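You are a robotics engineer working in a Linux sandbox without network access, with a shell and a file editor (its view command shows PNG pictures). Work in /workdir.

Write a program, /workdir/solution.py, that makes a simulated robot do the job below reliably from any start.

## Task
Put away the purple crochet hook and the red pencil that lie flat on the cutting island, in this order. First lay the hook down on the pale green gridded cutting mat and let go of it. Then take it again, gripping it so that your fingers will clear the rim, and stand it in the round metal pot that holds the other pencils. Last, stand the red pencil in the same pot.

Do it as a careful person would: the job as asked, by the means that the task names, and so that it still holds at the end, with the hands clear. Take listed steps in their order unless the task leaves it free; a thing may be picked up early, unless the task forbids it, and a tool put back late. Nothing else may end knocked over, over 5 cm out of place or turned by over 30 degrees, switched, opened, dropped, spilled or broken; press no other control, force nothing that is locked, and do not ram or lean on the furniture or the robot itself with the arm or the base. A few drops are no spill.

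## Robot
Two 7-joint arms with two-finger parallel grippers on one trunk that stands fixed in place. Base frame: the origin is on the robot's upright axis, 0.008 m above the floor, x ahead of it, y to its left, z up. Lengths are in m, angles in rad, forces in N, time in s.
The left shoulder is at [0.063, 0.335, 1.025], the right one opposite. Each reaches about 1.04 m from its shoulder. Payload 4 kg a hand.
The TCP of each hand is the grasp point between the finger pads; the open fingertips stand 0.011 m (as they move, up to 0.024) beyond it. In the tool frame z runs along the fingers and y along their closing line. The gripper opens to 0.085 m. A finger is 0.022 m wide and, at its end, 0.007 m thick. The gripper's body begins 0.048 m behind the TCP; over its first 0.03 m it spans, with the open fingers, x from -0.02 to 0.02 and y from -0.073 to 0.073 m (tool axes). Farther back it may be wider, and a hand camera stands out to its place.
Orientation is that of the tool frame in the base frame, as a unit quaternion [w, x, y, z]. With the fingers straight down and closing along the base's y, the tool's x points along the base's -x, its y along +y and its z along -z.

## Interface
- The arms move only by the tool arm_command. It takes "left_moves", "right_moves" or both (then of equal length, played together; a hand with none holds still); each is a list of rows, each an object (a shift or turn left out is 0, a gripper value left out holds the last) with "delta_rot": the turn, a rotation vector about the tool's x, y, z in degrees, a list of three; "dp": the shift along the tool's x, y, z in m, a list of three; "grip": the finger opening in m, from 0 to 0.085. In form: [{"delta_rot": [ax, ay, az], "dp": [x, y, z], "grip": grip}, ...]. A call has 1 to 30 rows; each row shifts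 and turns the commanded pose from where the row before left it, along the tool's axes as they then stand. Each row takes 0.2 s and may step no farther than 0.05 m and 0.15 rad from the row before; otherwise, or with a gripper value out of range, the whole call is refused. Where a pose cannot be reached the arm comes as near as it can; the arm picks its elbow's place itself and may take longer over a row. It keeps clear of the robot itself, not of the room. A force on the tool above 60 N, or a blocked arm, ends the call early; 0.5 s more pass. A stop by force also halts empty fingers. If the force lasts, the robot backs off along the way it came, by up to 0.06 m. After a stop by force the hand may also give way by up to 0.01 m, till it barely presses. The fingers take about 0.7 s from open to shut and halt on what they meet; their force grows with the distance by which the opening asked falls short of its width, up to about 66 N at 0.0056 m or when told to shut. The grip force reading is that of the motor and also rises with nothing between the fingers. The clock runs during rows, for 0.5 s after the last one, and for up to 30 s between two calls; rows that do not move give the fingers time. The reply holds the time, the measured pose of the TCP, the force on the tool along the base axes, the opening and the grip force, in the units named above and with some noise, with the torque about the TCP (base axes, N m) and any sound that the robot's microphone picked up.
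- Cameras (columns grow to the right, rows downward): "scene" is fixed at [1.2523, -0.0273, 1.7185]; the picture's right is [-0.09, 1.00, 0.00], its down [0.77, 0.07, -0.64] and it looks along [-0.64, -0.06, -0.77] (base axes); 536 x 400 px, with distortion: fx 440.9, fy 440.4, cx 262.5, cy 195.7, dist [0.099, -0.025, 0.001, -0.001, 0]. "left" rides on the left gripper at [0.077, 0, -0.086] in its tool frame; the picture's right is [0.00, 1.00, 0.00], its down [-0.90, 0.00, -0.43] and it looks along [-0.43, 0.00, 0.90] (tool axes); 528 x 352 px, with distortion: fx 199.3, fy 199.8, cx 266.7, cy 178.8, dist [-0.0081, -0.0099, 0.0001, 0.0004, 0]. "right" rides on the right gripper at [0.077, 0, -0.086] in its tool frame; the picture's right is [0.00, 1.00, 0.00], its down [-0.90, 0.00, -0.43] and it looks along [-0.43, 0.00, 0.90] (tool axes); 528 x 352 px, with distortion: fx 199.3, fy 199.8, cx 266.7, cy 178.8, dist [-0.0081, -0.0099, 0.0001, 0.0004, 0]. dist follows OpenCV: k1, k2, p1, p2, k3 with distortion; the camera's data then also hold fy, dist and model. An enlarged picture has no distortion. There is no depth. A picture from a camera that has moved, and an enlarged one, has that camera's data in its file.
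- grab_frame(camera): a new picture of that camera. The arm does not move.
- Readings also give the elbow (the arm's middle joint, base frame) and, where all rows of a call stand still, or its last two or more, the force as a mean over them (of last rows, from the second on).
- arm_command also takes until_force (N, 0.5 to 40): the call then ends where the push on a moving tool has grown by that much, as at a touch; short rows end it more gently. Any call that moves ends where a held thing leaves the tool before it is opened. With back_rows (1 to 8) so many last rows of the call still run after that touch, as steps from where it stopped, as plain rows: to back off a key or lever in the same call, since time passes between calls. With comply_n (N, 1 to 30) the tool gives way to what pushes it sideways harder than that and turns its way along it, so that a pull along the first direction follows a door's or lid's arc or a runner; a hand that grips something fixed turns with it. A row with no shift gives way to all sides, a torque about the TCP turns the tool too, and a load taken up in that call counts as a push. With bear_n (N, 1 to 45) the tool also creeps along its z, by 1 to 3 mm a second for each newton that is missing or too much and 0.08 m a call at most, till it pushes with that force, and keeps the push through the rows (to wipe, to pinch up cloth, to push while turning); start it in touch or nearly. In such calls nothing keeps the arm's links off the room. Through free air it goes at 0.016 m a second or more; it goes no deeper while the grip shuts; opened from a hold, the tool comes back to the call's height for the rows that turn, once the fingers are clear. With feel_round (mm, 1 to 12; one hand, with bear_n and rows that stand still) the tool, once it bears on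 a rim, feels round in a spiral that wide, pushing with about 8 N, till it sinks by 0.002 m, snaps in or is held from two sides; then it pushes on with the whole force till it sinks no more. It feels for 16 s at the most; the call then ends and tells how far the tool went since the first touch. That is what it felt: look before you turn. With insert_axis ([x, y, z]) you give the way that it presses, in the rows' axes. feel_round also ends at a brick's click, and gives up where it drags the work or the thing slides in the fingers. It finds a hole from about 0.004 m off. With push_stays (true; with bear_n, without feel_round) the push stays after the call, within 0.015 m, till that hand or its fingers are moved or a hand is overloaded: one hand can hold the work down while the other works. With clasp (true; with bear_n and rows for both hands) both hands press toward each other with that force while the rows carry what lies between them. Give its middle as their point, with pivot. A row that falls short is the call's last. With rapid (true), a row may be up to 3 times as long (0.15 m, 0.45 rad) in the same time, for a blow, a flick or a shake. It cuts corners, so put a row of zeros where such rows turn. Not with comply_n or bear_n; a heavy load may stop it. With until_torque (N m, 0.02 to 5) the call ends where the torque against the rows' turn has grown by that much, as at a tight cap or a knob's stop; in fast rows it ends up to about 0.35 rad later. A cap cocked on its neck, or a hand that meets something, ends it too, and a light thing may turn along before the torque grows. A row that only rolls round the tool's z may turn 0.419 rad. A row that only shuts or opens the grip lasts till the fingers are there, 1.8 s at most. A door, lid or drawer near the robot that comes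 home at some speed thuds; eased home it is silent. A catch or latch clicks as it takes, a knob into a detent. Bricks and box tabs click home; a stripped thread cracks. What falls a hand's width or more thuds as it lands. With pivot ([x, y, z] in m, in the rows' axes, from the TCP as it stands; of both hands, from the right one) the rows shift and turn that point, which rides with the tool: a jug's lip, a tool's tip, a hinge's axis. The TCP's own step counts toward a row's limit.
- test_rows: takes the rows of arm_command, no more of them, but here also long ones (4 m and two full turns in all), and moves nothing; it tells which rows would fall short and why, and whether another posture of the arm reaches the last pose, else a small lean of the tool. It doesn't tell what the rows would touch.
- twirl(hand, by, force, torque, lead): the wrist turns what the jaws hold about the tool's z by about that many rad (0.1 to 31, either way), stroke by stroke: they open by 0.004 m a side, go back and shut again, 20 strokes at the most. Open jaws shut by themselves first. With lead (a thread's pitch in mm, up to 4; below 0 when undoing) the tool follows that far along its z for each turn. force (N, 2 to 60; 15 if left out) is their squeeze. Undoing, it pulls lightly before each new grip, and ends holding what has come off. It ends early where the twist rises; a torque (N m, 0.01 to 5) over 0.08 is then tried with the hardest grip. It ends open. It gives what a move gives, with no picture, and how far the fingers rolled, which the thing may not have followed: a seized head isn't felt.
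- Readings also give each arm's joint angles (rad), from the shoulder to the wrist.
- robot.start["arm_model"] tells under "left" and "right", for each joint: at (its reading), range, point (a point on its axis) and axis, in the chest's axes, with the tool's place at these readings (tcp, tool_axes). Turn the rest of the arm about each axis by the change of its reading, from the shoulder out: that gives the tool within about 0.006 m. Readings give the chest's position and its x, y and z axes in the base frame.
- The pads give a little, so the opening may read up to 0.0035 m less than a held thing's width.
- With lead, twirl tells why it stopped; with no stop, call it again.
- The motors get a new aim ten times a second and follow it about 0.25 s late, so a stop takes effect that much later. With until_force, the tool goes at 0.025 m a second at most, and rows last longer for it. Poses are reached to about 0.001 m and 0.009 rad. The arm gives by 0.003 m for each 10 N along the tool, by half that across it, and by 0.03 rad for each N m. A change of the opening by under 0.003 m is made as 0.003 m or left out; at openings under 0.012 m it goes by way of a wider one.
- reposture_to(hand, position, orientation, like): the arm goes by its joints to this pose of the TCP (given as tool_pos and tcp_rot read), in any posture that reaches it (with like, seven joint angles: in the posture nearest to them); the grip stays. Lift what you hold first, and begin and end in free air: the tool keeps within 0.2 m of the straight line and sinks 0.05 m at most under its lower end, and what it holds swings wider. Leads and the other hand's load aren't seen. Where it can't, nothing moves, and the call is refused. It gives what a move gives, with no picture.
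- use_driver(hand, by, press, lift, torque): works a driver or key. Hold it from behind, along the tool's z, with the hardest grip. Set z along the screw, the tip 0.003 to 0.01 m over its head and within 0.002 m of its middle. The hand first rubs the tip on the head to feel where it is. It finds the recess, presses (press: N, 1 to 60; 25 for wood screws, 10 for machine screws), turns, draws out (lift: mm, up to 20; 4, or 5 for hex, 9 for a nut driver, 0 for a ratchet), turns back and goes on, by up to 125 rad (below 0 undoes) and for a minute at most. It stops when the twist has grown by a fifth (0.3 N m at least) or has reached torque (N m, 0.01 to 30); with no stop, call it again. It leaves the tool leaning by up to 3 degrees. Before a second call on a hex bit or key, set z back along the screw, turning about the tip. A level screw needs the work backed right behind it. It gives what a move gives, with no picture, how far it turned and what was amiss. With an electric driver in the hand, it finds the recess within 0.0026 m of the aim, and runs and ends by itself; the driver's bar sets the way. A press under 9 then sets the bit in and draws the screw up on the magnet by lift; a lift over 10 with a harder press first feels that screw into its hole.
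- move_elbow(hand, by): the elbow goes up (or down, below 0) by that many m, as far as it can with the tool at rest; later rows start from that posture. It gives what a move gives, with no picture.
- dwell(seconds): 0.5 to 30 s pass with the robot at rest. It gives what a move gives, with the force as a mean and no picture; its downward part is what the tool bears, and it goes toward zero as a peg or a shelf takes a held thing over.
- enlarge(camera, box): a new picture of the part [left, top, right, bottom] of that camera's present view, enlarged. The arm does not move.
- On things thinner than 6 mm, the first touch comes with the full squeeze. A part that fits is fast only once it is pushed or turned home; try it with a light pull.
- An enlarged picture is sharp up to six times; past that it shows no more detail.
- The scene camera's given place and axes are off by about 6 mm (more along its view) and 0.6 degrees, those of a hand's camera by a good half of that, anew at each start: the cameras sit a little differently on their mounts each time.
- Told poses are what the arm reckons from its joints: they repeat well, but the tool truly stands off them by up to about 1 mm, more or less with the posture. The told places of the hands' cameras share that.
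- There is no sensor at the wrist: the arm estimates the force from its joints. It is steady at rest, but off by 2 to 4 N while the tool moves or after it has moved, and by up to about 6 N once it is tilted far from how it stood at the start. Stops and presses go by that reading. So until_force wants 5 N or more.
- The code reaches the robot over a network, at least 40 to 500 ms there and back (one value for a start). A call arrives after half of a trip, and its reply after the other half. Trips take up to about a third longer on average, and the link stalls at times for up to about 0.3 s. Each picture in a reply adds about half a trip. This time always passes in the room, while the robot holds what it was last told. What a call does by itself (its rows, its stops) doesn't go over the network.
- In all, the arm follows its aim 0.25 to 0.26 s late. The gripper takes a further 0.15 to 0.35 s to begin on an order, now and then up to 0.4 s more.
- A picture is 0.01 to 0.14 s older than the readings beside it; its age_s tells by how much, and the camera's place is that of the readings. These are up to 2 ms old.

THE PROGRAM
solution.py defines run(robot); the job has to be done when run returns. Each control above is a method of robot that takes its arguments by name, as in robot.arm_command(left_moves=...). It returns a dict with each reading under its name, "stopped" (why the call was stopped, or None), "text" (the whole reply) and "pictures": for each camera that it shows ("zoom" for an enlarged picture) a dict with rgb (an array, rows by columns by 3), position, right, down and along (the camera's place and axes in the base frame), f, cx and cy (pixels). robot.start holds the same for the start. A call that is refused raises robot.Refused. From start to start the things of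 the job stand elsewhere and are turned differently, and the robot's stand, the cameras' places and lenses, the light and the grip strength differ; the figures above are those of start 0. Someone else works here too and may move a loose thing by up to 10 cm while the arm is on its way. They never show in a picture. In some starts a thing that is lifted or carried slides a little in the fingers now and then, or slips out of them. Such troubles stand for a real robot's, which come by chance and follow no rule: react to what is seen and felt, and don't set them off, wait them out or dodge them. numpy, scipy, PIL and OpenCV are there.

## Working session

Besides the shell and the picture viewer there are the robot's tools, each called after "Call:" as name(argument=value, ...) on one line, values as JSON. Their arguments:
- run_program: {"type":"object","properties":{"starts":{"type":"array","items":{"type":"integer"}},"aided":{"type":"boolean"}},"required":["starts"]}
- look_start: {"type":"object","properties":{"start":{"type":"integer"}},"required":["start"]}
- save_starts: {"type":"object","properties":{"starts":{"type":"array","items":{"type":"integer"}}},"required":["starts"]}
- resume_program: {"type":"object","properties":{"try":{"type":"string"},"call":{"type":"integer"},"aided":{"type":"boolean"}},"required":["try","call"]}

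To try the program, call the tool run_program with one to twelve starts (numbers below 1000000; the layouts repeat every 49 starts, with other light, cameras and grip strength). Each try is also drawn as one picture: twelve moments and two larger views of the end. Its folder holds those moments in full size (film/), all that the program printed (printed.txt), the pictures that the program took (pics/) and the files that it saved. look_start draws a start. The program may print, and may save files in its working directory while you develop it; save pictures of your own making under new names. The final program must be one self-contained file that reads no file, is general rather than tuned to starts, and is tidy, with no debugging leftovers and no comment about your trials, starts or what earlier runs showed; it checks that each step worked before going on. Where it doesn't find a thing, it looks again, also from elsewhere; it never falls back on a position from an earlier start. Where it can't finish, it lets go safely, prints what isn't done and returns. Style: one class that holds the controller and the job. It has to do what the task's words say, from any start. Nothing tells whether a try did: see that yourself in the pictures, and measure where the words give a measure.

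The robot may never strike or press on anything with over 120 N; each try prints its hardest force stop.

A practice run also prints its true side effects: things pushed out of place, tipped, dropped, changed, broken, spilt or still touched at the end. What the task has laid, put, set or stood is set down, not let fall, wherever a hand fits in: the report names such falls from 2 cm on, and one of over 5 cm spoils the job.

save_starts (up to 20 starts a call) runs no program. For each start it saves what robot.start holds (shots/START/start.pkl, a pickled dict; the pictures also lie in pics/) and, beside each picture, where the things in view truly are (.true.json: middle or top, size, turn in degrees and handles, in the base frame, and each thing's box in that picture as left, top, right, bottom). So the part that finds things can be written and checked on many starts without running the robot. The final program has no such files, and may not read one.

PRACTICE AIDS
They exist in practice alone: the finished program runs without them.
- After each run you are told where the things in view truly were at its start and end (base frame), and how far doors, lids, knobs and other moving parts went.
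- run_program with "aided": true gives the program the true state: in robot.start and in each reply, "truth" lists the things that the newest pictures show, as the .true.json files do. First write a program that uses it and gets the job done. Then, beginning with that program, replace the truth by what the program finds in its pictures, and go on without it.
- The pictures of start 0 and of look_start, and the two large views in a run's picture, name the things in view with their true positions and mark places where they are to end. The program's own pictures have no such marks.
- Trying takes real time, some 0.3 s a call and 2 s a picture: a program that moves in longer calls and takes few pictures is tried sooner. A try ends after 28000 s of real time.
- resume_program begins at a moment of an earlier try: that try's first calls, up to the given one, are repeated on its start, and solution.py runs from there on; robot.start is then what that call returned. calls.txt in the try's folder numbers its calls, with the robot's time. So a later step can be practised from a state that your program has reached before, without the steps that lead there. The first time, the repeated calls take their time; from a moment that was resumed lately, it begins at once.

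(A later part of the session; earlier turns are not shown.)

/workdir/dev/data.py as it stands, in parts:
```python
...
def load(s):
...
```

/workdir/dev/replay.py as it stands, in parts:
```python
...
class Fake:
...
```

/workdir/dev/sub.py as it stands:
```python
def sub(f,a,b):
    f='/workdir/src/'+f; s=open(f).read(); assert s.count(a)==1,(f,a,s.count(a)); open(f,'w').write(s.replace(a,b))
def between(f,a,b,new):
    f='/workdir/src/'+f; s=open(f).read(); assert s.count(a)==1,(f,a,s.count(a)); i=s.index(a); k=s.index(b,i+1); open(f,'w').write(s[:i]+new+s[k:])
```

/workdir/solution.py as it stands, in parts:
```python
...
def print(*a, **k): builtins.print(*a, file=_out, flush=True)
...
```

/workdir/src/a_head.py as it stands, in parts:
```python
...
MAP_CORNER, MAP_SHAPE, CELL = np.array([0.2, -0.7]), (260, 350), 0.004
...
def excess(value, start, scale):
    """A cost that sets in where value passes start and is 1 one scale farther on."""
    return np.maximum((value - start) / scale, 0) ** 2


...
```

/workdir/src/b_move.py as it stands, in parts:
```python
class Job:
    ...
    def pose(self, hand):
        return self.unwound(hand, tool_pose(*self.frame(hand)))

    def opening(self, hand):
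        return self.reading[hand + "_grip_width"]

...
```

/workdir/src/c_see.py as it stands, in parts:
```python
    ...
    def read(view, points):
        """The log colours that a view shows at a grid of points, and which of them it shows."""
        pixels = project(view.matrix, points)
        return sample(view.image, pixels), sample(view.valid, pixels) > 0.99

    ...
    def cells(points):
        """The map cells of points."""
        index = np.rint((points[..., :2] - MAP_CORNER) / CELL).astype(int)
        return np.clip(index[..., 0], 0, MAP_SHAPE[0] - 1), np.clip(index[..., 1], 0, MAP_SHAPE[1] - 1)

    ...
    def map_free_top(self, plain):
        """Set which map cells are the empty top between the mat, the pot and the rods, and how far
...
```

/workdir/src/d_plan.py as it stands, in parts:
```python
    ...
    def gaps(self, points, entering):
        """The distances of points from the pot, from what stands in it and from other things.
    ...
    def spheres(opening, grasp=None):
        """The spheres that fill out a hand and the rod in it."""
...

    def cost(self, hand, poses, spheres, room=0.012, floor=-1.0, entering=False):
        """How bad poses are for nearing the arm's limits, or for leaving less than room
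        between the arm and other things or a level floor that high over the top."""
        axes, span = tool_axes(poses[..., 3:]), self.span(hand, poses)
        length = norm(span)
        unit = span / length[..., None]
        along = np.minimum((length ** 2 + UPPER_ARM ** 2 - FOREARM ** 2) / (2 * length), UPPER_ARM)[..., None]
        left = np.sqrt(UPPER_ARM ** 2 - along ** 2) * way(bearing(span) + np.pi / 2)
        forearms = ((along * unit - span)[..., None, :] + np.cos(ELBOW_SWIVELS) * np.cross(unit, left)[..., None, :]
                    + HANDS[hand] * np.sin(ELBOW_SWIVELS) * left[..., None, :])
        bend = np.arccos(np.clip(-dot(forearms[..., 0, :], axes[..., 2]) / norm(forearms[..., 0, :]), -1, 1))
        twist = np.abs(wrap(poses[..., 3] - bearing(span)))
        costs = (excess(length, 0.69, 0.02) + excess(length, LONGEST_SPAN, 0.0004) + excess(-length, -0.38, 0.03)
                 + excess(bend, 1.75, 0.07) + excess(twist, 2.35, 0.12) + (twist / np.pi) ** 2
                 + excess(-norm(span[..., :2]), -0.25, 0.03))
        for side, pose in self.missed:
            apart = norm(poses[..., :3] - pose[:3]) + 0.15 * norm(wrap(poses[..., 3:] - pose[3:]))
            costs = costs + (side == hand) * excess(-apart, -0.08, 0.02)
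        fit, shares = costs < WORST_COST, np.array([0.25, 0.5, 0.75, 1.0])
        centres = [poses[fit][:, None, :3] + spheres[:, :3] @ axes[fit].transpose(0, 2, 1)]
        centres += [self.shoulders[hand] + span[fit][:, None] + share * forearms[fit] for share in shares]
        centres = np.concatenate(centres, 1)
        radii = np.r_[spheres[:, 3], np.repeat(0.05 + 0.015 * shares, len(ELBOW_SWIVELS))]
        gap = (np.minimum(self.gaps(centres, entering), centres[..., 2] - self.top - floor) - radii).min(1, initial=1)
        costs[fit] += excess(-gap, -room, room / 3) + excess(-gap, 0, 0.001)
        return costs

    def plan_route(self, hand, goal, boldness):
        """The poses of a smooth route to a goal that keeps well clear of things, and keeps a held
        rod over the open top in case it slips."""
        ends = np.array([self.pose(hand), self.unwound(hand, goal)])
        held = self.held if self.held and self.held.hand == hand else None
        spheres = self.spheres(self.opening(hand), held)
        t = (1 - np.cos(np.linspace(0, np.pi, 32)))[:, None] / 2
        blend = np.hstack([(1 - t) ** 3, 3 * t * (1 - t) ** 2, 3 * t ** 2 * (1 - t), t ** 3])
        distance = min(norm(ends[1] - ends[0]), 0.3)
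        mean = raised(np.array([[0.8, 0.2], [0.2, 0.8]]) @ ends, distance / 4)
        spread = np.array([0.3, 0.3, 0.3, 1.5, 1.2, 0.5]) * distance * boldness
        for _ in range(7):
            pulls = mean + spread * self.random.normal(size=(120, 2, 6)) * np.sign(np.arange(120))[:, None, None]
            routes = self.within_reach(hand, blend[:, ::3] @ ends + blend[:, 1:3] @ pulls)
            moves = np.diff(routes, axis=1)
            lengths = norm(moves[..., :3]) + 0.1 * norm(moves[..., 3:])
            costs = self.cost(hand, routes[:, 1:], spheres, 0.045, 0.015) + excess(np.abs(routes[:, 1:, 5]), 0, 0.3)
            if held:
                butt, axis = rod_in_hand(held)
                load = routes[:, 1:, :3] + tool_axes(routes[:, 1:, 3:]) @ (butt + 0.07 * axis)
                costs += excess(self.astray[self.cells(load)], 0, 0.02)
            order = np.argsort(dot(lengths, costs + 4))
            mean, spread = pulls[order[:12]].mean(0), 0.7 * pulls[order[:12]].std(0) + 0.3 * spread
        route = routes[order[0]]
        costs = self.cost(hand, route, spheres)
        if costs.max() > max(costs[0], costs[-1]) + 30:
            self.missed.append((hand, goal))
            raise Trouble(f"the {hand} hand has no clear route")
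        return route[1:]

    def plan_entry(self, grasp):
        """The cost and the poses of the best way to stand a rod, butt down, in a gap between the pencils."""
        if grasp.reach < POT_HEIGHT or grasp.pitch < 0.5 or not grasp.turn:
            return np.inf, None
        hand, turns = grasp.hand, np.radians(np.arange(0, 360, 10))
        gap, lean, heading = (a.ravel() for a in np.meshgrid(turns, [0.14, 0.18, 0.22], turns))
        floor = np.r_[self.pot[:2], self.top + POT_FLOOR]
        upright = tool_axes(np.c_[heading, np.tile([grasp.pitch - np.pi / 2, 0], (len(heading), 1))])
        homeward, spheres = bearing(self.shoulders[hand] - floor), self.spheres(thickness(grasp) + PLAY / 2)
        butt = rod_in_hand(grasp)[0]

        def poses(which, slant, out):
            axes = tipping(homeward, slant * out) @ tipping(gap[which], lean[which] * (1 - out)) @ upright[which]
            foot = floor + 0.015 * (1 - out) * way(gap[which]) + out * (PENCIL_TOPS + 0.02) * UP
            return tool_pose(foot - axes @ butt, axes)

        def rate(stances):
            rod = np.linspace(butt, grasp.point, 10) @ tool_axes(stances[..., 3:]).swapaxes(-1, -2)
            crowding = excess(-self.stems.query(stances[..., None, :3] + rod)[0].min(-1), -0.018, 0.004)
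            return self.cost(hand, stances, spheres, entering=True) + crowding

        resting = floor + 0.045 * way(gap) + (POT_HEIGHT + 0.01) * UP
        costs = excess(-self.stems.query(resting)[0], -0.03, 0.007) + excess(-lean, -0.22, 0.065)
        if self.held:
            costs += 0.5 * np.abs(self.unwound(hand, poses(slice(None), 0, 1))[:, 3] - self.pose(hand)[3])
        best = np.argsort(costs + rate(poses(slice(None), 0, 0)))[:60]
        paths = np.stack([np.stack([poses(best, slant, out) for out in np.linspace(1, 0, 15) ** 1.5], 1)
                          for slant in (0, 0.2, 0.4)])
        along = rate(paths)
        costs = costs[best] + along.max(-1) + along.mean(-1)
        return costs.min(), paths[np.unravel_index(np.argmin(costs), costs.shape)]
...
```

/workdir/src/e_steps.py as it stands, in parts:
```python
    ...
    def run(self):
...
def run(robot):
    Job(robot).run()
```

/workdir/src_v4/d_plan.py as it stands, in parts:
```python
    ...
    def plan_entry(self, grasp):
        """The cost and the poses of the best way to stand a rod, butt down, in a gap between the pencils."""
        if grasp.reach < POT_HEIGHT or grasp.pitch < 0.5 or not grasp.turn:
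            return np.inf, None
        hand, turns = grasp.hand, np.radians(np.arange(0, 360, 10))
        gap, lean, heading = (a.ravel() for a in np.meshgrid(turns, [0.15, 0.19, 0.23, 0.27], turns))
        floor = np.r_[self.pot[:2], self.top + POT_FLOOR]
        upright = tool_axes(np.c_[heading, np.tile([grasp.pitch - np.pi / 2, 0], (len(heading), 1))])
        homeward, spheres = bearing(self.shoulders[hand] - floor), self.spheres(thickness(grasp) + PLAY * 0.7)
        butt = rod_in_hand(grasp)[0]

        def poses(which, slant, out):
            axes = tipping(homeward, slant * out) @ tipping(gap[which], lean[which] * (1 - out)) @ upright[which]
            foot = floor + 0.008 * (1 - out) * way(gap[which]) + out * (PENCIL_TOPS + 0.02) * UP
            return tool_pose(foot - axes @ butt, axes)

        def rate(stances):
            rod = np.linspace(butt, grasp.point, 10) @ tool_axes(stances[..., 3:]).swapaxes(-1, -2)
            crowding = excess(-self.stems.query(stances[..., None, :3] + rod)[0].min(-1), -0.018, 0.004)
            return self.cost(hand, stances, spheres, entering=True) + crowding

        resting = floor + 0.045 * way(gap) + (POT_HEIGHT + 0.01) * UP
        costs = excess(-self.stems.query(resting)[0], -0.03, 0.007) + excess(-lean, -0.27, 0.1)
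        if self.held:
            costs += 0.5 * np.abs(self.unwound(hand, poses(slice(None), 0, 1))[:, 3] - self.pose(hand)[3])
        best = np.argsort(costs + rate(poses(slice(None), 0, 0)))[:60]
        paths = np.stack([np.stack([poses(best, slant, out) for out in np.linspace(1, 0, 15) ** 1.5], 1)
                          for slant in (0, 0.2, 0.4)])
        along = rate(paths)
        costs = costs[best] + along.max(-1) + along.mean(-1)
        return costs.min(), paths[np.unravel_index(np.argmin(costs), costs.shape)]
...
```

```bash
cd /workdir && grep -n "astray" -B14 -A6 src/c_see.py; cat dev/sum.sh dev/sub.py dev/slips.py; cat dev/debug.py | head -120
```

```text
204-        self.bare = bare & (self.relief == 0)
205-        return mosaic, plain & ~self.mat & (self.relief == 0)
206-
207-    def map_free_top(self, plain):
208-        """Set which map cells are the empty top between the mat, the pot and the rods, and how far
209-        each cell is from that part of the island."""
210-        marks = np.transpose(self.cells(np.array([self.pot, *(place[:3] for place in self.lying.values())])))
211-        hull, ring = np.zeros(MAP_SHAPE, np.uint8), np.zeros(MAP_SHAPE, np.uint8)
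212-        cv2.fillPoly(hull, [cv2.convexHull(np.vstack([np.argwhere(self.mat), marks])[:, ::-1].astype(np.int32))], 1)
213-        for row, column in marks[1:]:
214-            cv2.circle(ring, (int(column), int(row)), 7, 1)
215-        labels = ndimage.label(ndimage.binary_opening(plain, disc(2)))[0]
216-        counts = np.bincount(labels[ring > 0], minlength=2)
217-        self.free = (labels == 1 + np.argmax(counts[1:])) & (cv2.dilate(hull, disc(5)) > 0)
218:        self.astray = ndimage.distance_transform_edt((hull == 0) | (self.relief > 0.025)) * CELL
219-
220-    def tidy_relief(self, mosaic):
221-        """Drop tall specks, and fill in tall things between their edges wherever the top doesn't show."""
222-        for least in (0.1, 0.06):
223-            support = cv2.filter2D((self.relief > least - 0.02).astype(np.float32), -1, disc(8))
224-            self.relief[(self.relief > least) & (support < 16)] = 0
#!/bin/bash
for d in runs/$1_*; do echo "== $d $(grep -c choose_grasp $d/dbg.txt) picks, $(grep END $d/dbg.txt | cut -c1-70) $(grep measure_hold $d/dbg.txt | cut -d' ' -f4- | tr -s ' ' | sed 's/true swing/~/' | tr '\n' ';')"; grep '!!\|MOVED\|Traceback\|Error\|Not done\|untangle' $d/dbg.txt | grep -v "MOVED fabric"| sed 's/; the commanded.*//; s/(np.float.*//' | cut -c1-${2:-170} | head -14; grep FINAL $d/dbg.txt | tail -2 | tr '\n' ' '; echo; done
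python3 dev/potmove.py runs/$1_* | awk 'NF>1'
grep -h "touch.*dz" runs/$1_*/dbg.txt | sed 's/.*touch \(.\).*dz/\1/' | tr '\n' ' '; echo
for d in runs/$1_*; do grep feel_top $d/dbg.txt | tail -1 | cut -d' ' -f4- | tr -s ' ' | tr '\n' ' '; grep -B1 "touch.*dz" $d/dbg.txt | grep check_hold | awk '{printf "%s%s ", substr($4,1,1),$9}'; echo -n "| "; done
def sub(f,a,b):
    f='/workdir/src/'+f; s=open(f).read(); assert s.count(a)==1,(f,a,s.count(a)); open(f,'w').write(s.replace(a,b))
def between(f,a,b,new):
    f='/workdir/src/'+f; s=open(f).read(); assert s.count(a)==1,(f,a,s.count(a)); i=s.index(a); k=s.index(b,i+1); open(f,'w').write(s[:i]+new+s[k:])
import pickle,numpy as np,sys,os
for d in sys.argv[1:]:
    if not os.path.exists(d+'/log.pkl') or os.path.getsize(d+'/log.pkl')<1000: continue
    try: start,log,keep=pickle.load(open(d+'/log.pkl','rb'))
    except Exception: continue
    pot=None; t0=0; white=None; o=[]
    def rod(r,name):
        c=[t for t in r.get('truth',[]) if t['name']==name and (name!='pencil' or abs(t['size'][2]-.16)<.001 and (t['tilt']>20 or np.linalg.norm((t['centre']-pot))>.06))]
        return np.array(c[0]['centre']) if c else None
    w0=0.08
    for i,(n,k,r,tag) in enumerate(log):
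        for t in r.get('truth',[]):
            if t['name']=='pencil pot' and 'centre' in t: pot=np.array(t['centre'])
        if 'clock' not in r or pot is None: continue
        if tag=='/pick/touch': h=min(('left','right'),key=lambda h:r[h+'_tool_pos'][2]); armed=True
        if tag=='/pick' and 'h' in dir() and armed and .003<r[h+'_grip_width']<.0135:
            t0=r['clock']; p0=np.array(r[h+'_tool_pos']); w=r[h+'_grip_width']; name='pencil' if .007<w<.01 else 'crochet hook'; armed=False
        if 'left the tool' in (r.get('stopped') or ''):
            p=np.array(r[h+'_tool_pos']); e=[rod(l[2],name) for l in log[i:i+14]]; e=[x for x in e if x is not None]
            print(d[5:],i+1,tag,name[0],'t+%.1f'%(r['clock']-t0),'moved %.2f h %.2f'%(np.linalg.norm((p-p0)[:2]),p[2]-p0[2]),'tcp-pot',(p-pot)[:2].round(2),'landed-tcp',(e[-1]-p)[:2].round(2) if e else None, 'z%.3f'%(e[-1][2]-pot[2]+.06) if e else '')


# ---- DEV ONLY ----
import pickle, time, traceback
np.set_printoptions(precision=4, suppress=True, linewidth=220)
import builtins
_out = open('dbg.txt', 'w')
def print(*a, **k): builtins.print(*a, file=_out, flush=True)
class Proxy:
    def __init__(s, r):
        s.r, s.start, s.Refused, s.log, s.seen, s.clock = r, r.start, r.Refused, [], {}, 0; s.tag = ''
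        s.note(r.start)
    def note(s, r):
        s.clock = r.get('clock', s.clock)
        for t in r.get('truth', []):
            n = t['name']
            if 'centre' not in t and n != 'cutting mat': continue
            if n == 'pencil' and abs(t['size'][2] - 0.16) < 0.001 and (t['tilt'] > 25 or 'pencil pot' in s.seen and 'white' in s.seen and norm(np.array(t['centre']) - s.seen['white']['centre']) > 0.012): n = 'red'
            if n == 'pencil' and abs(t['size'][2] - 0.16) < 0.001: n = 'white'
            if n in ('pencil', 'thread tangle', 'cutting mat') and 'centre' in t: continue
            old = s.seen.get(n)
            if old and 'centre' in t and 'centre' in old and norm(np.array(t['centre']) - old['centre']) > 0.004 and (n not in ('red', 'crochet hook') or not s.job.held and 'stand' not in s.tag and 'lay' not in s.tag) and 'portfolio' not in n and 'book' not in n and 'pattern' not in n:
                print('[%d %.0f] MOVED' % (len(s.log) + 1, s.clock), n, old['centre'], old.get('yaw'), '->', t['centre'], t.get('yaw'), t.get('tilt'), s.tag)
            s.seen[n] = t
    def __getattr__(s, name):
        f = getattr(s.r, name)
        def call(**k):
            r = f(**k); s.note(r)
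            s.log.append((name, {a: b for a, b in k.items() if 'moves' not in a}, r, getattr(s, 'tag', '')))
            return r
        return call
def _traced(name, show):
    f = getattr(Job, name)
    def g(self, *a, **k):
        t0 = time.process_time(); old = getattr(self.robot, 'tag', ''); self.robot.tag = old + '/' + name
        try: r = f(self, *a, **k)
        except Trouble as e:
            if not hasattr(e, 'told'): e.told = 1; print('[%d %.0f] !! %s: %s' % (len(self.robot.log), self.robot.clock, self.robot.tag, e), str(getattr(self, 'debug', ''))[:200].replace('\n', ' '))
            raise
        finally: self.robot.tag = old
        o = show(self, a, r)
        if o is not None: print('[%d %.0f] %s %s' % (len(self.robot.log), self.robot.clock, name, o))
        return r
    setattr(Job, name, g)
def _true(self, name):
    t = self.robot.seen.get('crochet hook' if name == 'hook' else 'red')
    return t and (np.array(t['centre']), np.radians(t['yaw'] + (90 if name == 'hook' else -90)), t['tilt'])
def _rod(self, a, r):
    if r is None: return a[0] + ' None %s' % (_true(self, a[0]),)
    o = '%s %s %s' % (a[0], r, np.round(self.debug, 2)); t = _true(self, a[0])
    if t:
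        e = r[:3] + way(r[3]) * RODS[a[0]].length / 2 - t[0]
        o += ' err al %.1f ac %.1f z %.1f an %.1f' % (1000 * e @ way(t[1]), 1000 * e @ way(t[1] + np.pi / 2), 1000 * e[2], np.degrees(wrap(r[3] - t[1])))
    return o
def _pot(self, a, r):
    t = self.robot.seen.get('pencil pot')
    return '%s %s %s' % (r, np.round(self.debug, 2), '' if r is None or not t else ((r + 0.06 * UP - t['centre']) * 1000).round(1))
def _st(self, h): return '%s F%s' % (self.pose(h).round(3), self.reading[h + '_contact_force'])
_traced('find_rod', _rod); _traced('find_pot', _pot)
def _hold(self, a, r):
    g = self.held; t = _true(self, g.name); o = None
    if t:
        tcp, ax = self.frame(g.hand); b, d = rod_in_hand(g); c = (t[0] - tcp) @ ax - (b + d * RODS[g.name].length / 2)
        o = '%s w%.4f centre err al %.1f ac %.1f y %.1f' % (g.name, self.opening(g.hand), 1000 * c @ d, 1000 * c @ np.cross(d, [0, 1, 0]), 1000 * c[1])
    return o if 'stand' in self.robot.tag or 'lay' in self.robot.tag else None
_traced('check_hold', _hold)
def _mh(self, a, r):
    g = self.taken; t = _true(self, g.name); self.robot.log[-1][2]['job'] = (tuple(g), self.frame(g.hand), self.opening(g.hand), t); o = ''
    if t:
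        tcp, ax = self.frame(g.hand); c = (t[0] - tcp) @ ax - g.point
        o = 'true swing %.1f' % np.degrees(np.arctan2(c[2], c[0]) - g.pitch)
    return '%s %s %s %s' % (g.name, r is not None, np.round(self.debug, 2), o)
_traced('measure_hold', _mh); _traced('glimpse_pot', lambda s, a, r: None)
def _conf(self, a, r):
    self.debug = self.debug[1:]; return _rod(self, a[1:], r)
_traced('confirm', _conf)
def _stand(self, a, r):
    for n, k in (('hook', 'crochet hook'), ('pencil', 'red')):
        t = self.robot.seen.get(k)
        if n in self.standing and t: print('   FINAL', n, ((np.array(t['centre']) - self.robot.seen['pencil pot']['centre']) * 1000).round(), 'span', round(t['foot_top_z'][1] - t['foot_top_z'][0], 3), t['tilt'])
_traced('inspect_pot', _stand)
_traced('find_pencils', lambda s, a, r: len(r))
_traced('find_standing', lambda s, a, r: '%s %.2f' % (a[0], s.debug) if s.debug > 0.3 else None)
_traced('choose_grasp', lambda s, a, r: '%s %s reach %.3f turn %.0f pitch %.0f roll %.0f %s' % (r[0].name, r[0].hand, r[0].reach, np.degrees(r[0].turn), np.degrees(r[0].pitch), np.degrees(r[1]), np.round(s.debug, 1)))
_traced('touch', lambda s, a, r: '%s %s' % (r, _st(s, a[0])) + (' %s %.1f' % ('dz' if s.robot.tag.endswith('stand') else 'over', 1000 * (s.pose(a[0])[2] - a[1]))))
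_traced('pick', lambda s, a, r: None)
_traced('feel_top', lambda s, a, r: np.round(1000 * (np.array(s.felt) + 0.06 - s.robot.seen['pencil pot']['centre'][2]), 1))
_traced('untangle', lambda s, a, r: 'reposture %s' % s.reading[a[0] + '_joint angles'] if s.robot.log and s.robot.log[-1][0] == 'reposture_to' else None)
for _n in ('lay', 'recover', 'survey', 'stand', 'travel', 'locate'):
    if hasattr(Job, _n): _traced(_n, lambda s, a, r: None)
def run(robot):
    p = Proxy(robot); j = p.job = Job(p)
    try: j.run()
    except Exception: print(traceback.format_exc()); builtins.print(traceback.format_exc()[-300:])
    finally:
        keep = {k: v for k, v in j.__dict__.items() if k not in ('robot', 'field', 'held', 'taken')}
        pickle.dump((robot.start, p.log[:260], keep), open('log.pkl', 'wb'))
        print('END', p.clock, len(p.log), 'standing', j.standing, 'cpu', time.process_time())
```

```bash
cd /workdir && cp -r src src_v5 && cat dev/replay.py dev/t22.py && python3 dev/slips.py runs/022_* runs/026_* | head -40
```

```text
import pickle, numpy as np
class Stop(BaseException): pass
class Refused(Exception): pass
class Fake:
    def __init__(s, start, log, n): s.start, s.log, s.n, s.i, s.Refused = start, log, n, 0, Refused
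    def __getattr__(s, name):
        def call(**k):
            if s.i >= s.n: raise Stop
            e = s.log[s.i]; assert e[0] == name, (s.i, e[0], name); s.i += 1
            return e[2]
        return call
def replay(d, n):
    g = {}; exec(open(d + '/solution.py').read().split('# ---- DEV ONLY')[0], g)
    start, log, keep = pickle.load(open(d + '/log.pkl', 'rb'))
    j = g['Job'](Fake(start, log, n))
    try: j.run()
    except Stop: pass
    np.set_printoptions(precision=3, suppress=True, linewidth=200)
    return g, j, log
import pickle,sys,glob,os,numpy as np
exec(''.join(open('src/'+f).read() for f in ('a_head.py','b_move.py','c_see.py','d_plan.py','e_steps.py')))
np.set_printoptions(precision=2,suppress=True,linewidth=200)
class R: pass
for d in sys.argv[1:]:
    start,log,keep=pickle.load(open(d+'/log.pkl','rb'))
    r=R(); r.start=start; j=Job(r); j.__dict__.update(keep); j.robot=r; j.missed=[]; j.lying={}; j.map_gaps()
    pts=j.stems.data.reshape(-1,80,3).copy(); pts[:6]=pts[:6,:1]+(pts[:6]-pts[:6,:1])*float(os.environ.get("K",1))
    print(d[9:],len(pts),end=" ")
    for name,n in (('hook',6),('pencil',7)):
        own=pts[6:]; hook=[p for p in own if abs(norm(p[-1]-p[0])-.146)<.001]
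        j.stems=cKDTree(np.vstack(list(pts[:6])+hook[:n-6]))
        res=sorted([(*j.plan_entry(g),g) for g in j.grasps(name)],key=lambda x:x[0])[:1]
        for c,p,g in res:
            sp=j.spheres(thickness(g)+PLAY*.7); ax=tool_axes(p[:,3:]); C=p[:,None,:3]+sp[:,:3]@ax.transpose(0,2,1)
            rim=(np.hypot(norm(C[...,:2]-j.pot[:2])-POT_RADIUS,np.maximum(C[...,2]-j.top-POT_HEIGHT,0))-sp[:,3]).min()
            st=(j.stems.query(C)[0]-.0045-sp[:,3]).min(); up=ax[-1]@rod_in_hand(g)[1]
            print('   %s %s p%d cost %.1f rim %.1f stems %.1f lean %.2f gap-head %d'%(name,g.hand,round(np.degrees(g.pitch)),c,rim*1000,st*1000,np.arccos(up[2]),np.degrees(wrap(bearing(up)-p[-1,3]))),end="\n" if n==7 else "")
022_start50 98 /lay/travel p t+8.0 moved 0.21 h 0.04 tcp-pot [0.31 0.03] landed-tcp [-0.06 -0.08] z0.004
022_start50 122 /stand/travel p t+4.5 moved 0.07 h 0.13 tcp-pot [ 0.16 -0.09] landed-tcp [0.02 0.01] z0.017
022_start56 112 /lay/travel p t+8.3 moved 0.13 h 0.03 tcp-pot [ 0.18 -0.  ] landed-tcp [ 0.01 -0.05] z0.004
022_start56 139 /stand/travel p t+4.4 moved 0.01 h 0.06 tcp-pot [ 0.19 -0.11] landed-tcp [0.   0.06] z0.004
022_start59 69 /pick c t+1.7 moved 0.00 h 0.04 tcp-pot [-0.04 -0.48] landed-tcp [ 0.04 -0.05] z0.008
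022_start71 130 /pick c t+1.8 moved 0.00 h 0.04 tcp-pot [0.05 0.4 ] landed-tcp [0.03 0.06] z0.009
026_start120 65 /lay/travel c t+5.0 moved 0.13 h 0.04 tcp-pot [0.2  0.58] landed-tcp [-0.07 -0.06] z0.009
026_start120 189 /stand/travel p t+6.2 moved 0.13 h 0.08 tcp-pot [0.03 0.39] landed-tcp [0.08 0.07] z0.007
026_start61 98 /lay/travel p t+6.6 moved 0.10 h 0.07 tcp-pot [0.16 0.01] landed-tcp [-0.01 -0.04] z0.004
026_start61 180 /stand/travel p t+6.2 moved 0.16 h 0.15 tcp-pot [ 0.18 -0.08] landed-tcp [0.04 0.02] z0.004
026_start61 204 /stand/travel p t+7.3 moved 0.09 h 0.27 tcp-pot [ 0.11 -0.05] landed-tcp [ 0.07 -0.43] z-0.926
026_start62 67 /stand/travel c t+4.0 moved 0.08 h 0.11 tcp-pot [-0.11 -0.24] landed-tcp [ 0.06 -0.07] z0.009
026_start62 92 /pick c t+1.5 moved 0.00 h 0.04 tcp-pot [-0.12 -0.28] landed-tcp [ 0.06 -0.02] z0.009
026_start62 177 /stand/travel p t+4.3 moved 0.08 h 0.12 tcp-pot [-0.06 -0.33] landed-tcp [ 0.03 -0.08] z0.008
026_start68 47 /pick c t+1.7 moved 0.00 h 0.03 tcp-pot [ 0.1 -0.1] landed-tcp [0.   0.04] z0.005
026_start68 72 /pick c t+1.7 moved 0.00 h 0.03 tcp-pot [ 0.1  -0.11] landed-tcp [0.01 0.05] z0.005
026_start68 97 /pick c t+1.7 moved 0.00 h 0.03 tcp-pot [ 0.11 -0.05] landed-tcp [-0. -0.] z0.005
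026_start71 89 /pick c t+1.6 moved 0.00 h 0.04 tcp-pot [0.11 0.48] landed-tcp [0.06 0.05] z0.009
```

```bash
cd /workdir && cat > /tmp/e.py <<'EOF'
import sys; sys.path.insert(0,'dev')
from sub import *
sub('c_see.py','''        self.astray = ndimage.distance_transform_edt((hull == 0) | (self.relief > 0.025)) * CELL
''','''        outside = (hull == 0) | (self.relief > 0.025)
        self.astray = (ndimage.distance_transform_edt(outside) - ndimage.distance_transform_edt(~outside)) * CELL
''')
sub('c_see.py','''        each cell is from that part of the island."""''','''        each cell is outside that part of the island (below 0 inside it)."""''')
sub('d_plan.py','''                costs += excess(self.astray[self.cells(load)], 0, 0.02)
''','''                fall = load[..., 2] - self.top
                costs = 3 * costs + excess(self.astray[self.cells(load)] + 0.2 * fall, 0, 0.02) + (fall / 0.06) ** 2
''')
sub('d_plan.py','''        rod over the open top in case it slips."""''','''        rod low over the open top, so that it can't fall far."""''')
sub('d_plan.py','[0.14, 0.18, 0.22]','[0.15, 0.19, 0.23, 0.27]')
sub('d_plan.py','floor + 0.015 * (1 - out)','floor + 0.008 * (1 - out)')
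sub('d_plan.py','excess(-lean, -0.22, 0.065)','excess(-lean, -0.27, 0.1)')
EOF
python3 /tmp/e.py && diff src_v4/d_plan.py src/d_plan.py; cat > dev/t23.py <<'EOF'
# compare carrying routes: logged program vs. present source
import sys,pickle,numpy as np
sys.path.insert(0,'dev')
from replay import *
new={}; exec(''.join(open('src/'+f).read() for f in ('a_head.py','b_move.py','c_see.py','d_plan.py','e_steps.py')),new)
np.set_printoptions(precision=2,suppress=True,linewidth=220)
for d in sys.argv[1:]:
    g = {}; exec(open(d + '/solution.py').read().split('# ---- DEV ONLY')[0], g)
    start, log, keep = pickle.load(open(d + '/log.pkl', 'rb'))
    J=g['Job']; old=J.plan_route; oldmap=J.map_free_top
    def mp(self,plain):
        new['Job'].map_free_top(self,plain); self.astray2=self.astray; oldmap(self,plain)
    J.map_free_top=mp
    def stats(self,hand,route):
        P=np.vstack([self.pose(hand),route]); m=np.diff(P,axis=0); dt=0.2*np.maximum(g['norm'](m[:,:3])/.03,np.abs(m[:,3:]).sum(1)/.12)
        b,a=g['rod_in_hand'](self.held); ax=g['tool_axes'](route[:,3:]); L=route[:,:3]+ax@(b+.07*a); h=L[:,2]-self.top; As=self.astray2[self.cells(L)]
        sp=self.spheres(self.opening(hand),self.held); C=route[:,None,:3]+sp[:,:3]@ax.transpose(0,2,1); gap=(self.gaps(C,False)-sp[:,3]).min(1)
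        return 'T %.1f  t(h>.15) %.1f  risk %.2f  mingap mid %.0f ends %.0f %.0f'%(dt.sum(),dt[h>.15].sum(),(dt*np.maximum(As+.35*h,0)).sum(),1000*gap[4:-4].min(),1000*gap[0],1000*gap[-1])
    def pr(self,hand,goal,b):
        r=old(self,hand,goal,b)
        if self.held and self.held.hand==hand:
            rnd,self.random=self.random,np.random.default_rng(1); a=self.astray; self.astray=self.astray2
            r2=new['Job'].plan_route(self,hand,goal,b); self.random,self.astray=rnd,a
            print(d[9:],self.held.name[0],stats(self,hand,r),' -> ',stats(self,hand,r2))
        return r
    J.plan_route=pr
    try: J(Fake(start,log,len(log))).run()
    except Stop: pass
EOF
for s in 61 62 120 53; do python3 dev/t23.py runs/026_start$s & done; wait
```

```text
73c73
<         rod over the open top in case it slips."""
---
>         rod low over the open top, so that it can't fall far."""
91c91,92
<                 costs += excess(self.astray[self.cells(load)], 0, 0.02)
---
>                 fall = load[..., 2] - self.top
>                 costs = 3 * costs + excess(self.astray[self.cells(load)] + 0.2 * fall, 0, 0.02) + (fall / 0.06) ** 2
109c110
<         homeward, spheres = bearing(self.shoulders[hand] - floor), self.spheres(thickness(grasp) + PLAY * 0.7)
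---
>         homeward, spheres = bearing(self.shoulders[hand] - floor), self.spheres(thickness(grasp) + PLAY / 2)
start53 h T 1.5  t(h>.15) 0.0  risk 0.00  mingap mid 25 ends 15 37  ->  T 1.5  t(h>.15) 0.0  risk 0.00  mingap mid 28 ends 19 37
the hook is not where it was expected
start53 h T 7.7  t(h>.15) 5.0  risk 0.35  mingap mid 17 ends 40 22  ->  T 7.9  t(h>.15) 2.8  risk 0.18  mingap mid 3 ends 40 22
start53 p T 3.1  t(h>.15) 0.0  risk 0.02  mingap mid 21 ends 4 37  ->  T 3.1  t(h>.15) 0.0  risk 0.02  mingap mid 18 ends 4 37
start53 p T 5.8  t(h>.15) 4.0  risk 0.30  mingap mid 16 ends 39 23  ->  T 5.7  t(h>.15) 2.1  risk 0.14  mingap mid 3 ends 38 23
start120 h T 3.7  t(h>.15) 0.0  risk 0.00  mingap mid 34 ends 46 29  ->  T 3.9  t(h>.15) 0.0  risk 0.00  mingap mid 34 ends 46 29
start120 h T 1.6  t(h>.15) 0.0  risk 0.00  mingap mid 29 ends 27 34  ->  T 1.7  t(h>.15) 0.0  risk 0.00  mingap mid 29 ends 27 34
stopped in row 9 (left hand): the held thing left the tool; the commanded pose is now the measured one
start120 h T 0.2  t(h>.15) 0.0  risk 0.00  mingap mid 26 ends 24 38  ->  T 0.3  t(h>.15) 0.0  risk 0.00  mingap mid 27 ends 24 38
start120 h T 7.0  t(h>.15) 4.4  risk 0.37  mingap mid 9 ends 36 22  ->  T 6.3  t(h>.15) 2.6  risk 0.30  mingap mid 2 ends 35 22
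start120 p T 2.2  t(h>.15) 0.0  risk 0.02  mingap mid -1 ends -7 23  ->  T 2.2  t(h>.15) 0.0  risk 0.03  mingap mid -0 ends -7 23
start120 p T 3.4  t(h>.15) 0.0  risk 0.00  mingap mid 34 ends 26 37  ->  T 3.6  t(h>.15) 0.0  risk 0.00  mingap mid 33 ends 26 37
start120 p T 8.7  t(h>.15) 4.7  risk 0.45  mingap mid 11 ends 42 23  ->  T 8.7  t(h>.15) 2.3  risk 0.22  mingap mid 3 ends 42 23
start120 p T 9.0  t(h>.15) 6.9  risk 0.47  mingap mid 11 ends 42 23  ->  T 8.8  t(h>.15) 2.5  risk 0.26  mingap mid 4 ends 44 23
start120 p T 9.6  t(h>.15) 4.9  risk 0.48  mingap mid 14 ends 44 23  ->  T 9.1  t(h>.15) 2.8  risk 0.26  mingap mid 8 ends 44 23
the right arm has no way to its goal
start120 p T 8.9  t(h>.15) 5.6  risk 0.50  mingap mid 17 ends 42 23  ->  T 8.7  t(h>.15) 3.3  risk 0.24  mingap mid 5 ends 44 23
stopped in row 5 (right hand): the held thing left the tool; the commanded pose is now the measured one
start120 p T 9.4  t(h>.15) 5.0  risk 0.54  mingap mid 15 ends 50 23  ->  T 9.6  t(h>.15) 3.7  risk 0.37  mingap mid 3 ends 48 23
start62 h T 0.7  t(h>.15) 0.0  risk 0.00  mingap mid 26 ends 19 40  ->  T 0.7  t(h>.15) 0.0  risk 0.00  mingap mid 26 ends 19 40
start62 h T 7.0  t(h>.15) 5.8  risk 0.45  mingap mid 21 ends 40 22  ->  T 7.1  t(h>.15) 2.5  risk 0.16  mingap mid 1 ends 39 22
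stopped in row 4 (left hand): the held thing left the tool; the commanded pose is now the measured one
stopped in row 4 (left hand): the held thing left the tool; the commanded pose is now the measured one
start62 h T 6.8  t(h>.15) 5.4  risk 0.45  mingap mid 18 ends 42 22  ->  T 6.7  t(h>.15) 2.7  risk 0.16  mingap mid 4 ends 41 22
start62 p T 2.9  t(h>.15) 0.0  risk 0.02  mingap mid 11 ends -1 43  ->  T 2.9  t(h>.15) 0.0  risk 0.02  mingap mid 13 ends -1 43
start62 p T 8.7  t(h>.15) 7.0  risk 0.44  mingap mid 29 ends 39 23  ->  T 8.8  t(h>.15) 3.2  risk 0.18  mingap mid 4 ends 38 23
stopped in row 6 (left hand): the held thing left the tool; the commanded pose is now the measured one
start62 p T 2.1  t(h>.15) 0.0  risk 0.00  mingap mid 39 ends 29 45  ->  T 2.2  t(h>.15) 0.0  risk 0.00  mingap mid 36 ends 29 45
start62 p T 6.4  t(h>.15) 4.4  risk 0.28  mingap mid 17 ends 45 23  ->  T 6.4  t(h>.15) 2.5  risk 0.16  mingap mid 2 ends 47 23
start61 h T 2.8  t(h>.15) 0.0  risk 0.00  mingap mid 39 ends 32 97  ->  T 2.8  t(h>.15) 0.0  risk 0.00  mingap mid 35 ends 32 97
start61 h T 5.3  t(h>.15) 4.1  risk 0.35  mingap mid 24 ends 30 22  ->  T 4.9  t(h>.15) 2.6  risk 0.16  mingap mid 4 ends 30 22
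start61 p T 3.7  t(h>.15) 0.0  risk 0.03  mingap mid 15 ends -0 30  ->  T 3.9  t(h>.15) 0.0  risk 0.04  mingap mid 12 ends -0 30
stopped in row 15 (right hand): the held thing left the tool; the commanded pose is now the measured one
start61 p T 0.9  t(h>.15) 0.0  risk 0.00  mingap mid 20 ends 13 35  ->  T 0.9  t(h>.15) 0.0  risk 0.00  mingap mid 19 ends 13 35
the pencil is not where it was expected
start61 p T 3.5  t(h>.15) 0.0  risk 0.00  mingap mid 29 ends 18 39  ->  T 3.4  t(h>.15) 0.0  risk 0.00  mingap mid 27 ends 18 39
start61 p T 8.3  t(h>.15) 4.4  risk 0.28  mingap mid 29 ends 38 24  ->  T 8.3  t(h>.15) 2.3  risk 0.11  mingap mid 4 ends 38 24
stopped in row 17 (right hand): the held thing left the tool; the commanded pose is now the measured one
start61 p T 6.3  t(h>.15) 3.6  risk 0.22  mingap mid 31 ends 19 23  ->  T 6.4  t(h>.15) 2.6  risk 0.10  mingap mid 7 ends 19 23
stopped in row 23 (right hand): the held thing left the tool; the commanded pose is now the measured one
the pencil was not found
```

```bash
cd /workdir && cat > /tmp/e.py <<'EOF'
import sys; sys.path.insert(0,'dev')
from sub import *
between('d_plan.py','''                fall = load[..., 2] - self.top''','''            order = np.argsort(dot''','''                fall = np.minimum(load[..., 2] - self.top, 0.18)
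                costs = 2 * costs + excess(self.astray[self.cells(load)] + 0.15 * fall, 0, 0.02) + (fall / 0.08) ** 2
''')
EOF
python3 /tmp/e.py; for s in 61 62 120 53; do python3 dev/t23.py runs/026_start$s | grep -v 'h>.15) 0.0' | grep start & done; wait
```

```text
start53 h T 7.7  t(h>.15) 5.0  risk 0.35  mingap mid 17 ends 40 22  ->  T 7.7  t(h>.15) 3.5  risk 0.21  mingap mid 10 ends 40 22
start53 p T 5.8  t(h>.15) 4.0  risk 0.30  mingap mid 16 ends 39 23  ->  T 5.6  t(h>.15) 2.8  risk 0.18  mingap mid 10 ends 38 23
start120 h T 7.0  t(h>.15) 4.4  risk 0.37  mingap mid 9 ends 36 22  ->  T 6.8  t(h>.15) 3.3  risk 0.33  mingap mid 6 ends 35 22
start120 p T 8.7  t(h>.15) 4.7  risk 0.45  mingap mid 11 ends 42 23  ->  T 8.9  t(h>.15) 3.6  risk 0.26  mingap mid 4 ends 42 23
start120 p T 9.0  t(h>.15) 6.9  risk 0.47  mingap mid 11 ends 42 23  ->  T 9.1  t(h>.15) 3.1  risk 0.28  mingap mid 6 ends 44 23
start120 p T 9.6  t(h>.15) 4.9  risk 0.48  mingap mid 14 ends 44 23  ->  T 9.3  t(h>.15) 3.8  risk 0.30  mingap mid 10 ends 44 23
start120 p T 8.9  t(h>.15) 5.6  risk 0.50  mingap mid 17 ends 42 23  ->  T 8.7  t(h>.15) 3.9  risk 0.32  mingap mid 9 ends 44 23
start120 p T 9.4  t(h>.15) 5.0  risk 0.54  mingap mid 15 ends 50 23  ->  T 9.4  t(h>.15) 3.9  risk 0.40  mingap mid 4 ends 50 23
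start62 h T 7.0  t(h>.15) 5.8  risk 0.45  mingap mid 21 ends 40 22  ->  T 7.2  t(h>.15) 3.9  risk 0.24  mingap mid 14 ends 39 22
start62 h T 6.8  t(h>.15) 5.4  risk 0.45  mingap mid 18 ends 42 22  ->  T 6.7  t(h>.15) 3.6  risk 0.25  mingap mid 12 ends 41 22
start62 p T 8.7  t(h>.15) 7.0  risk 0.44  mingap mid 29 ends 39 23  ->  T 8.9  t(h>.15) 3.6  risk 0.25  mingap mid 13 ends 38 23
start62 p T 6.4  t(h>.15) 4.4  risk 0.28  mingap mid 17 ends 45 23  ->  T 6.4  t(h>.15) 2.9  risk 0.20  mingap mid 7 ends 45 23
start61 h T 5.3  t(h>.15) 4.1  risk 0.35  mingap mid 24 ends 30 22  ->  T 5.5  t(h>.15) 3.7  risk 0.28  mingap mid 26 ends 30 22
start61 p T 8.3  t(h>.15) 4.4  risk 0.28  mingap mid 29 ends 38 24  ->  T 8.2  t(h>.15) 3.6  risk 0.10  mingap mid 16 ends 38 24
start61 p T 6.3  t(h>.15) 3.6  risk 0.22  mingap mid 31 ends 19 23  ->  T 6.4  t(h>.15) 3.2  risk 0.16  mingap mid 20 ends 19 23
```

```bash
cd /workdir && cat > /tmp/e.py <<'EOF'
import sys; sys.path.insert(0,'dev')
from sub import *
sub('d_plan.py','''    def cost(self, hand, poses, spheres, room=0.012, floor=-1.0, entering=False):
        """How bad poses are for nearing the arm's limits, or for leaving less than room
        between the arm and other things or a level floor that high over the top."""''','''    def cost(self, hand, poses, spheres, room=0.012, least=0.0, floor=-1.0, entering=False):
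        """How bad poses are for nearing the arm's limits, or for leaving less than room (or, far worse,
        less than least) between the arm and other things or a level floor that high over the top."""''')
sub('d_plan.py','excess(-gap, 0, 0.001)','excess(-gap, -least, 0.001)')
sub('d_plan.py','''            costs = self.cost(hand, routes[:, 1:], spheres, 0.045, 0.015) + excess(np.abs(routes[:, 1:, 5]), 0, 0.3)
''','''            costs = self.cost(hand, routes[:, 1:], spheres, room=0.045, least=0.02, floor=0.012)
            costs += (routes[:, 1:, 5] / 0.3) ** 2
''')
EOF
python3 /tmp/e.py; for s in 61 62 120 53 71 68; do python3 dev/t23.py runs/026_start$s | grep start & done; wait
```

```text
Traceback (most recent call last):
  File "/workdir/dev/t23.py", line 27, in <module>
    try: J(Fake(start,log,len(log))).run()
         ~~~~~~~~~~~~~~~~~~~~~~~~~~~~~~~^^
  File "<string>", line 1253, in run
  File "<string>", line 1246, in put_away
  File "<string>", line 1222, in attempt
  File "<string>", line 1209, in advance
  File "<string>", line 1191, in put_down
  File "<string>", line 1141, in lay
  File "<string>", line 266, in travel
  File "<string>", line 284, in go_round
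  File "/workdir/dev/t23.py", line 23, in pr
    r2=new['Job'].plan_route(self,hand,goal,b); self.random,self.astray=rnd,a
  File "<string>", line 847, in plan_route
TypeError: Job.cost() got an unexpected keyword argument 'least'
Traceback (most recent call last):
  File "/workdir/dev/t23.py", line 27, in <module>
    try: J(Fake(start,log,len(log))).run()
         ~~~~~~~~~~~~~~~~~~~~~~~~~~~~~~~^^
  File "<string>", line 1253, in run
  File "<string>", line 1246, in put_away
  File "<string>", line 1222, in attempt
  File "<string>", line 1209, in advance
  File "<string>", line 1191, in put_down
  File "<string>", line 1141, in lay
  File "<string>", line 266, in travel
  File "<string>", line 284, in go_round
  File "/workdir/dev/t23.py", line 23, in pr
    r2=new['Job'].plan_route(self,hand,goal,b); self.random,self.astray=rnd,a
  File "<string>", line 847, in plan_route
TypeError: Job.cost() got an unexpected keyword argument 'least'
Traceback (most recent call last):
  File "/workdir/dev/t23.py", line 27, in <module>
    try: J(Fake(start,log,len(log))).run()
         ~~~~~~~~~~~~~~~~~~~~~~~~~~~~~~~^^
  File "<string>", line 1253, in run
  File "<string>", line 1246, in put_away
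  File "<string>", line 1222, in attempt
  File "<string>", line 1209, in advance
  File "<string>", line 1191, in put_down
  File "<string>", line 1141, in lay
  File "<string>", line 266, in travel
  File "<string>", line 284, in go_round
  File "/workdir/dev/t23.py", line 23, in pr
    r2=new['Job'].plan_route(self,hand,goal,b); self.random,self.astray=rnd,a
  File "<string>", line 847, in plan_route
TypeError: Job.cost() got an unexpected keyword argument 'least'
Traceback (most recent call last):
  File "/workdir/dev/t23.py", line 27, in <module>
    try: J(Fake(start,log,len(log))).run()
         ~~~~~~~~~~~~~~~~~~~~~~~~~~~~~~~^^
  File "<string>", line 1253, in run
  File "<string>", line 1246, in put_away
  File "<string>", line 1222, in attempt
  File "<string>", line 1209, in advance
  File "<string>", line 1191, in put_down
  File "<string>", line 1141, in lay
  File "<string>", line 266, in travel
  File "<string>", line 284, in go_round
  File "/workdir/dev/t23.py", line 23, in pr
    r2=new['Job'].plan_route(self,hand,goal,b); self.random,self.astray=rnd,a
  File "<string>", line 847, in plan_route
TypeError: Job.cost() got an unexpected keyword argument 'least'
Traceback (most recent call last):
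  File "/workdir/dev/t23.py", line 27, in <module>
    try: J(Fake(start,log,len(log))).run()
         ~~~~~~~~~~~~~~~~~~~~~~~~~~~~~~~^^
  File "<string>", line 1253, in run
  File "<string>", line 1246, in put_away
  File "<string>", line 1222, in attempt
  File "<string>", line 1209, in advance
  File "<string>", line 1191, in put_down
  File "<string>", line 1141, in lay
  File "<string>", line 266, in travel
  File "<string>", line 284, in go_round
  File "/workdir/dev/t23.py", line 23, in pr
    r2=new['Job'].plan_route(self,hand,goal,b); self.random,self.astray=rnd,a
  File "<string>", line 847, in plan_route
TypeError: Job.cost() got an unexpected keyword argument 'least'
Traceback (most recent call last):
  File "/workdir/dev/t23.py", line 27, in <module>
    try: J(Fake(start,log,len(log))).run()
         ~~~~~~~~~~~~~~~~~~~~~~~~~~~~~~~^^
  File "<string>", line 1253, in run
  File "<string>", line 1246, in put_away
  File "<string>", line 1222, in attempt
  File "<string>", line 1209, in advance
  File "<string>", line 1191, in put_down
  File "<string>", line 1141, in lay
  File "<string>", line 266, in travel
  File "<string>", line 284, in go_round
  File "/workdir/dev/t23.py", line 23, in pr
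    r2=new['Job'].plan_route(self,hand,goal,b); self.random,self.astray=rnd,a
  File "<string>", line 847, in plan_route
TypeError: Job.cost() got an unexpected keyword argument 'least'
```

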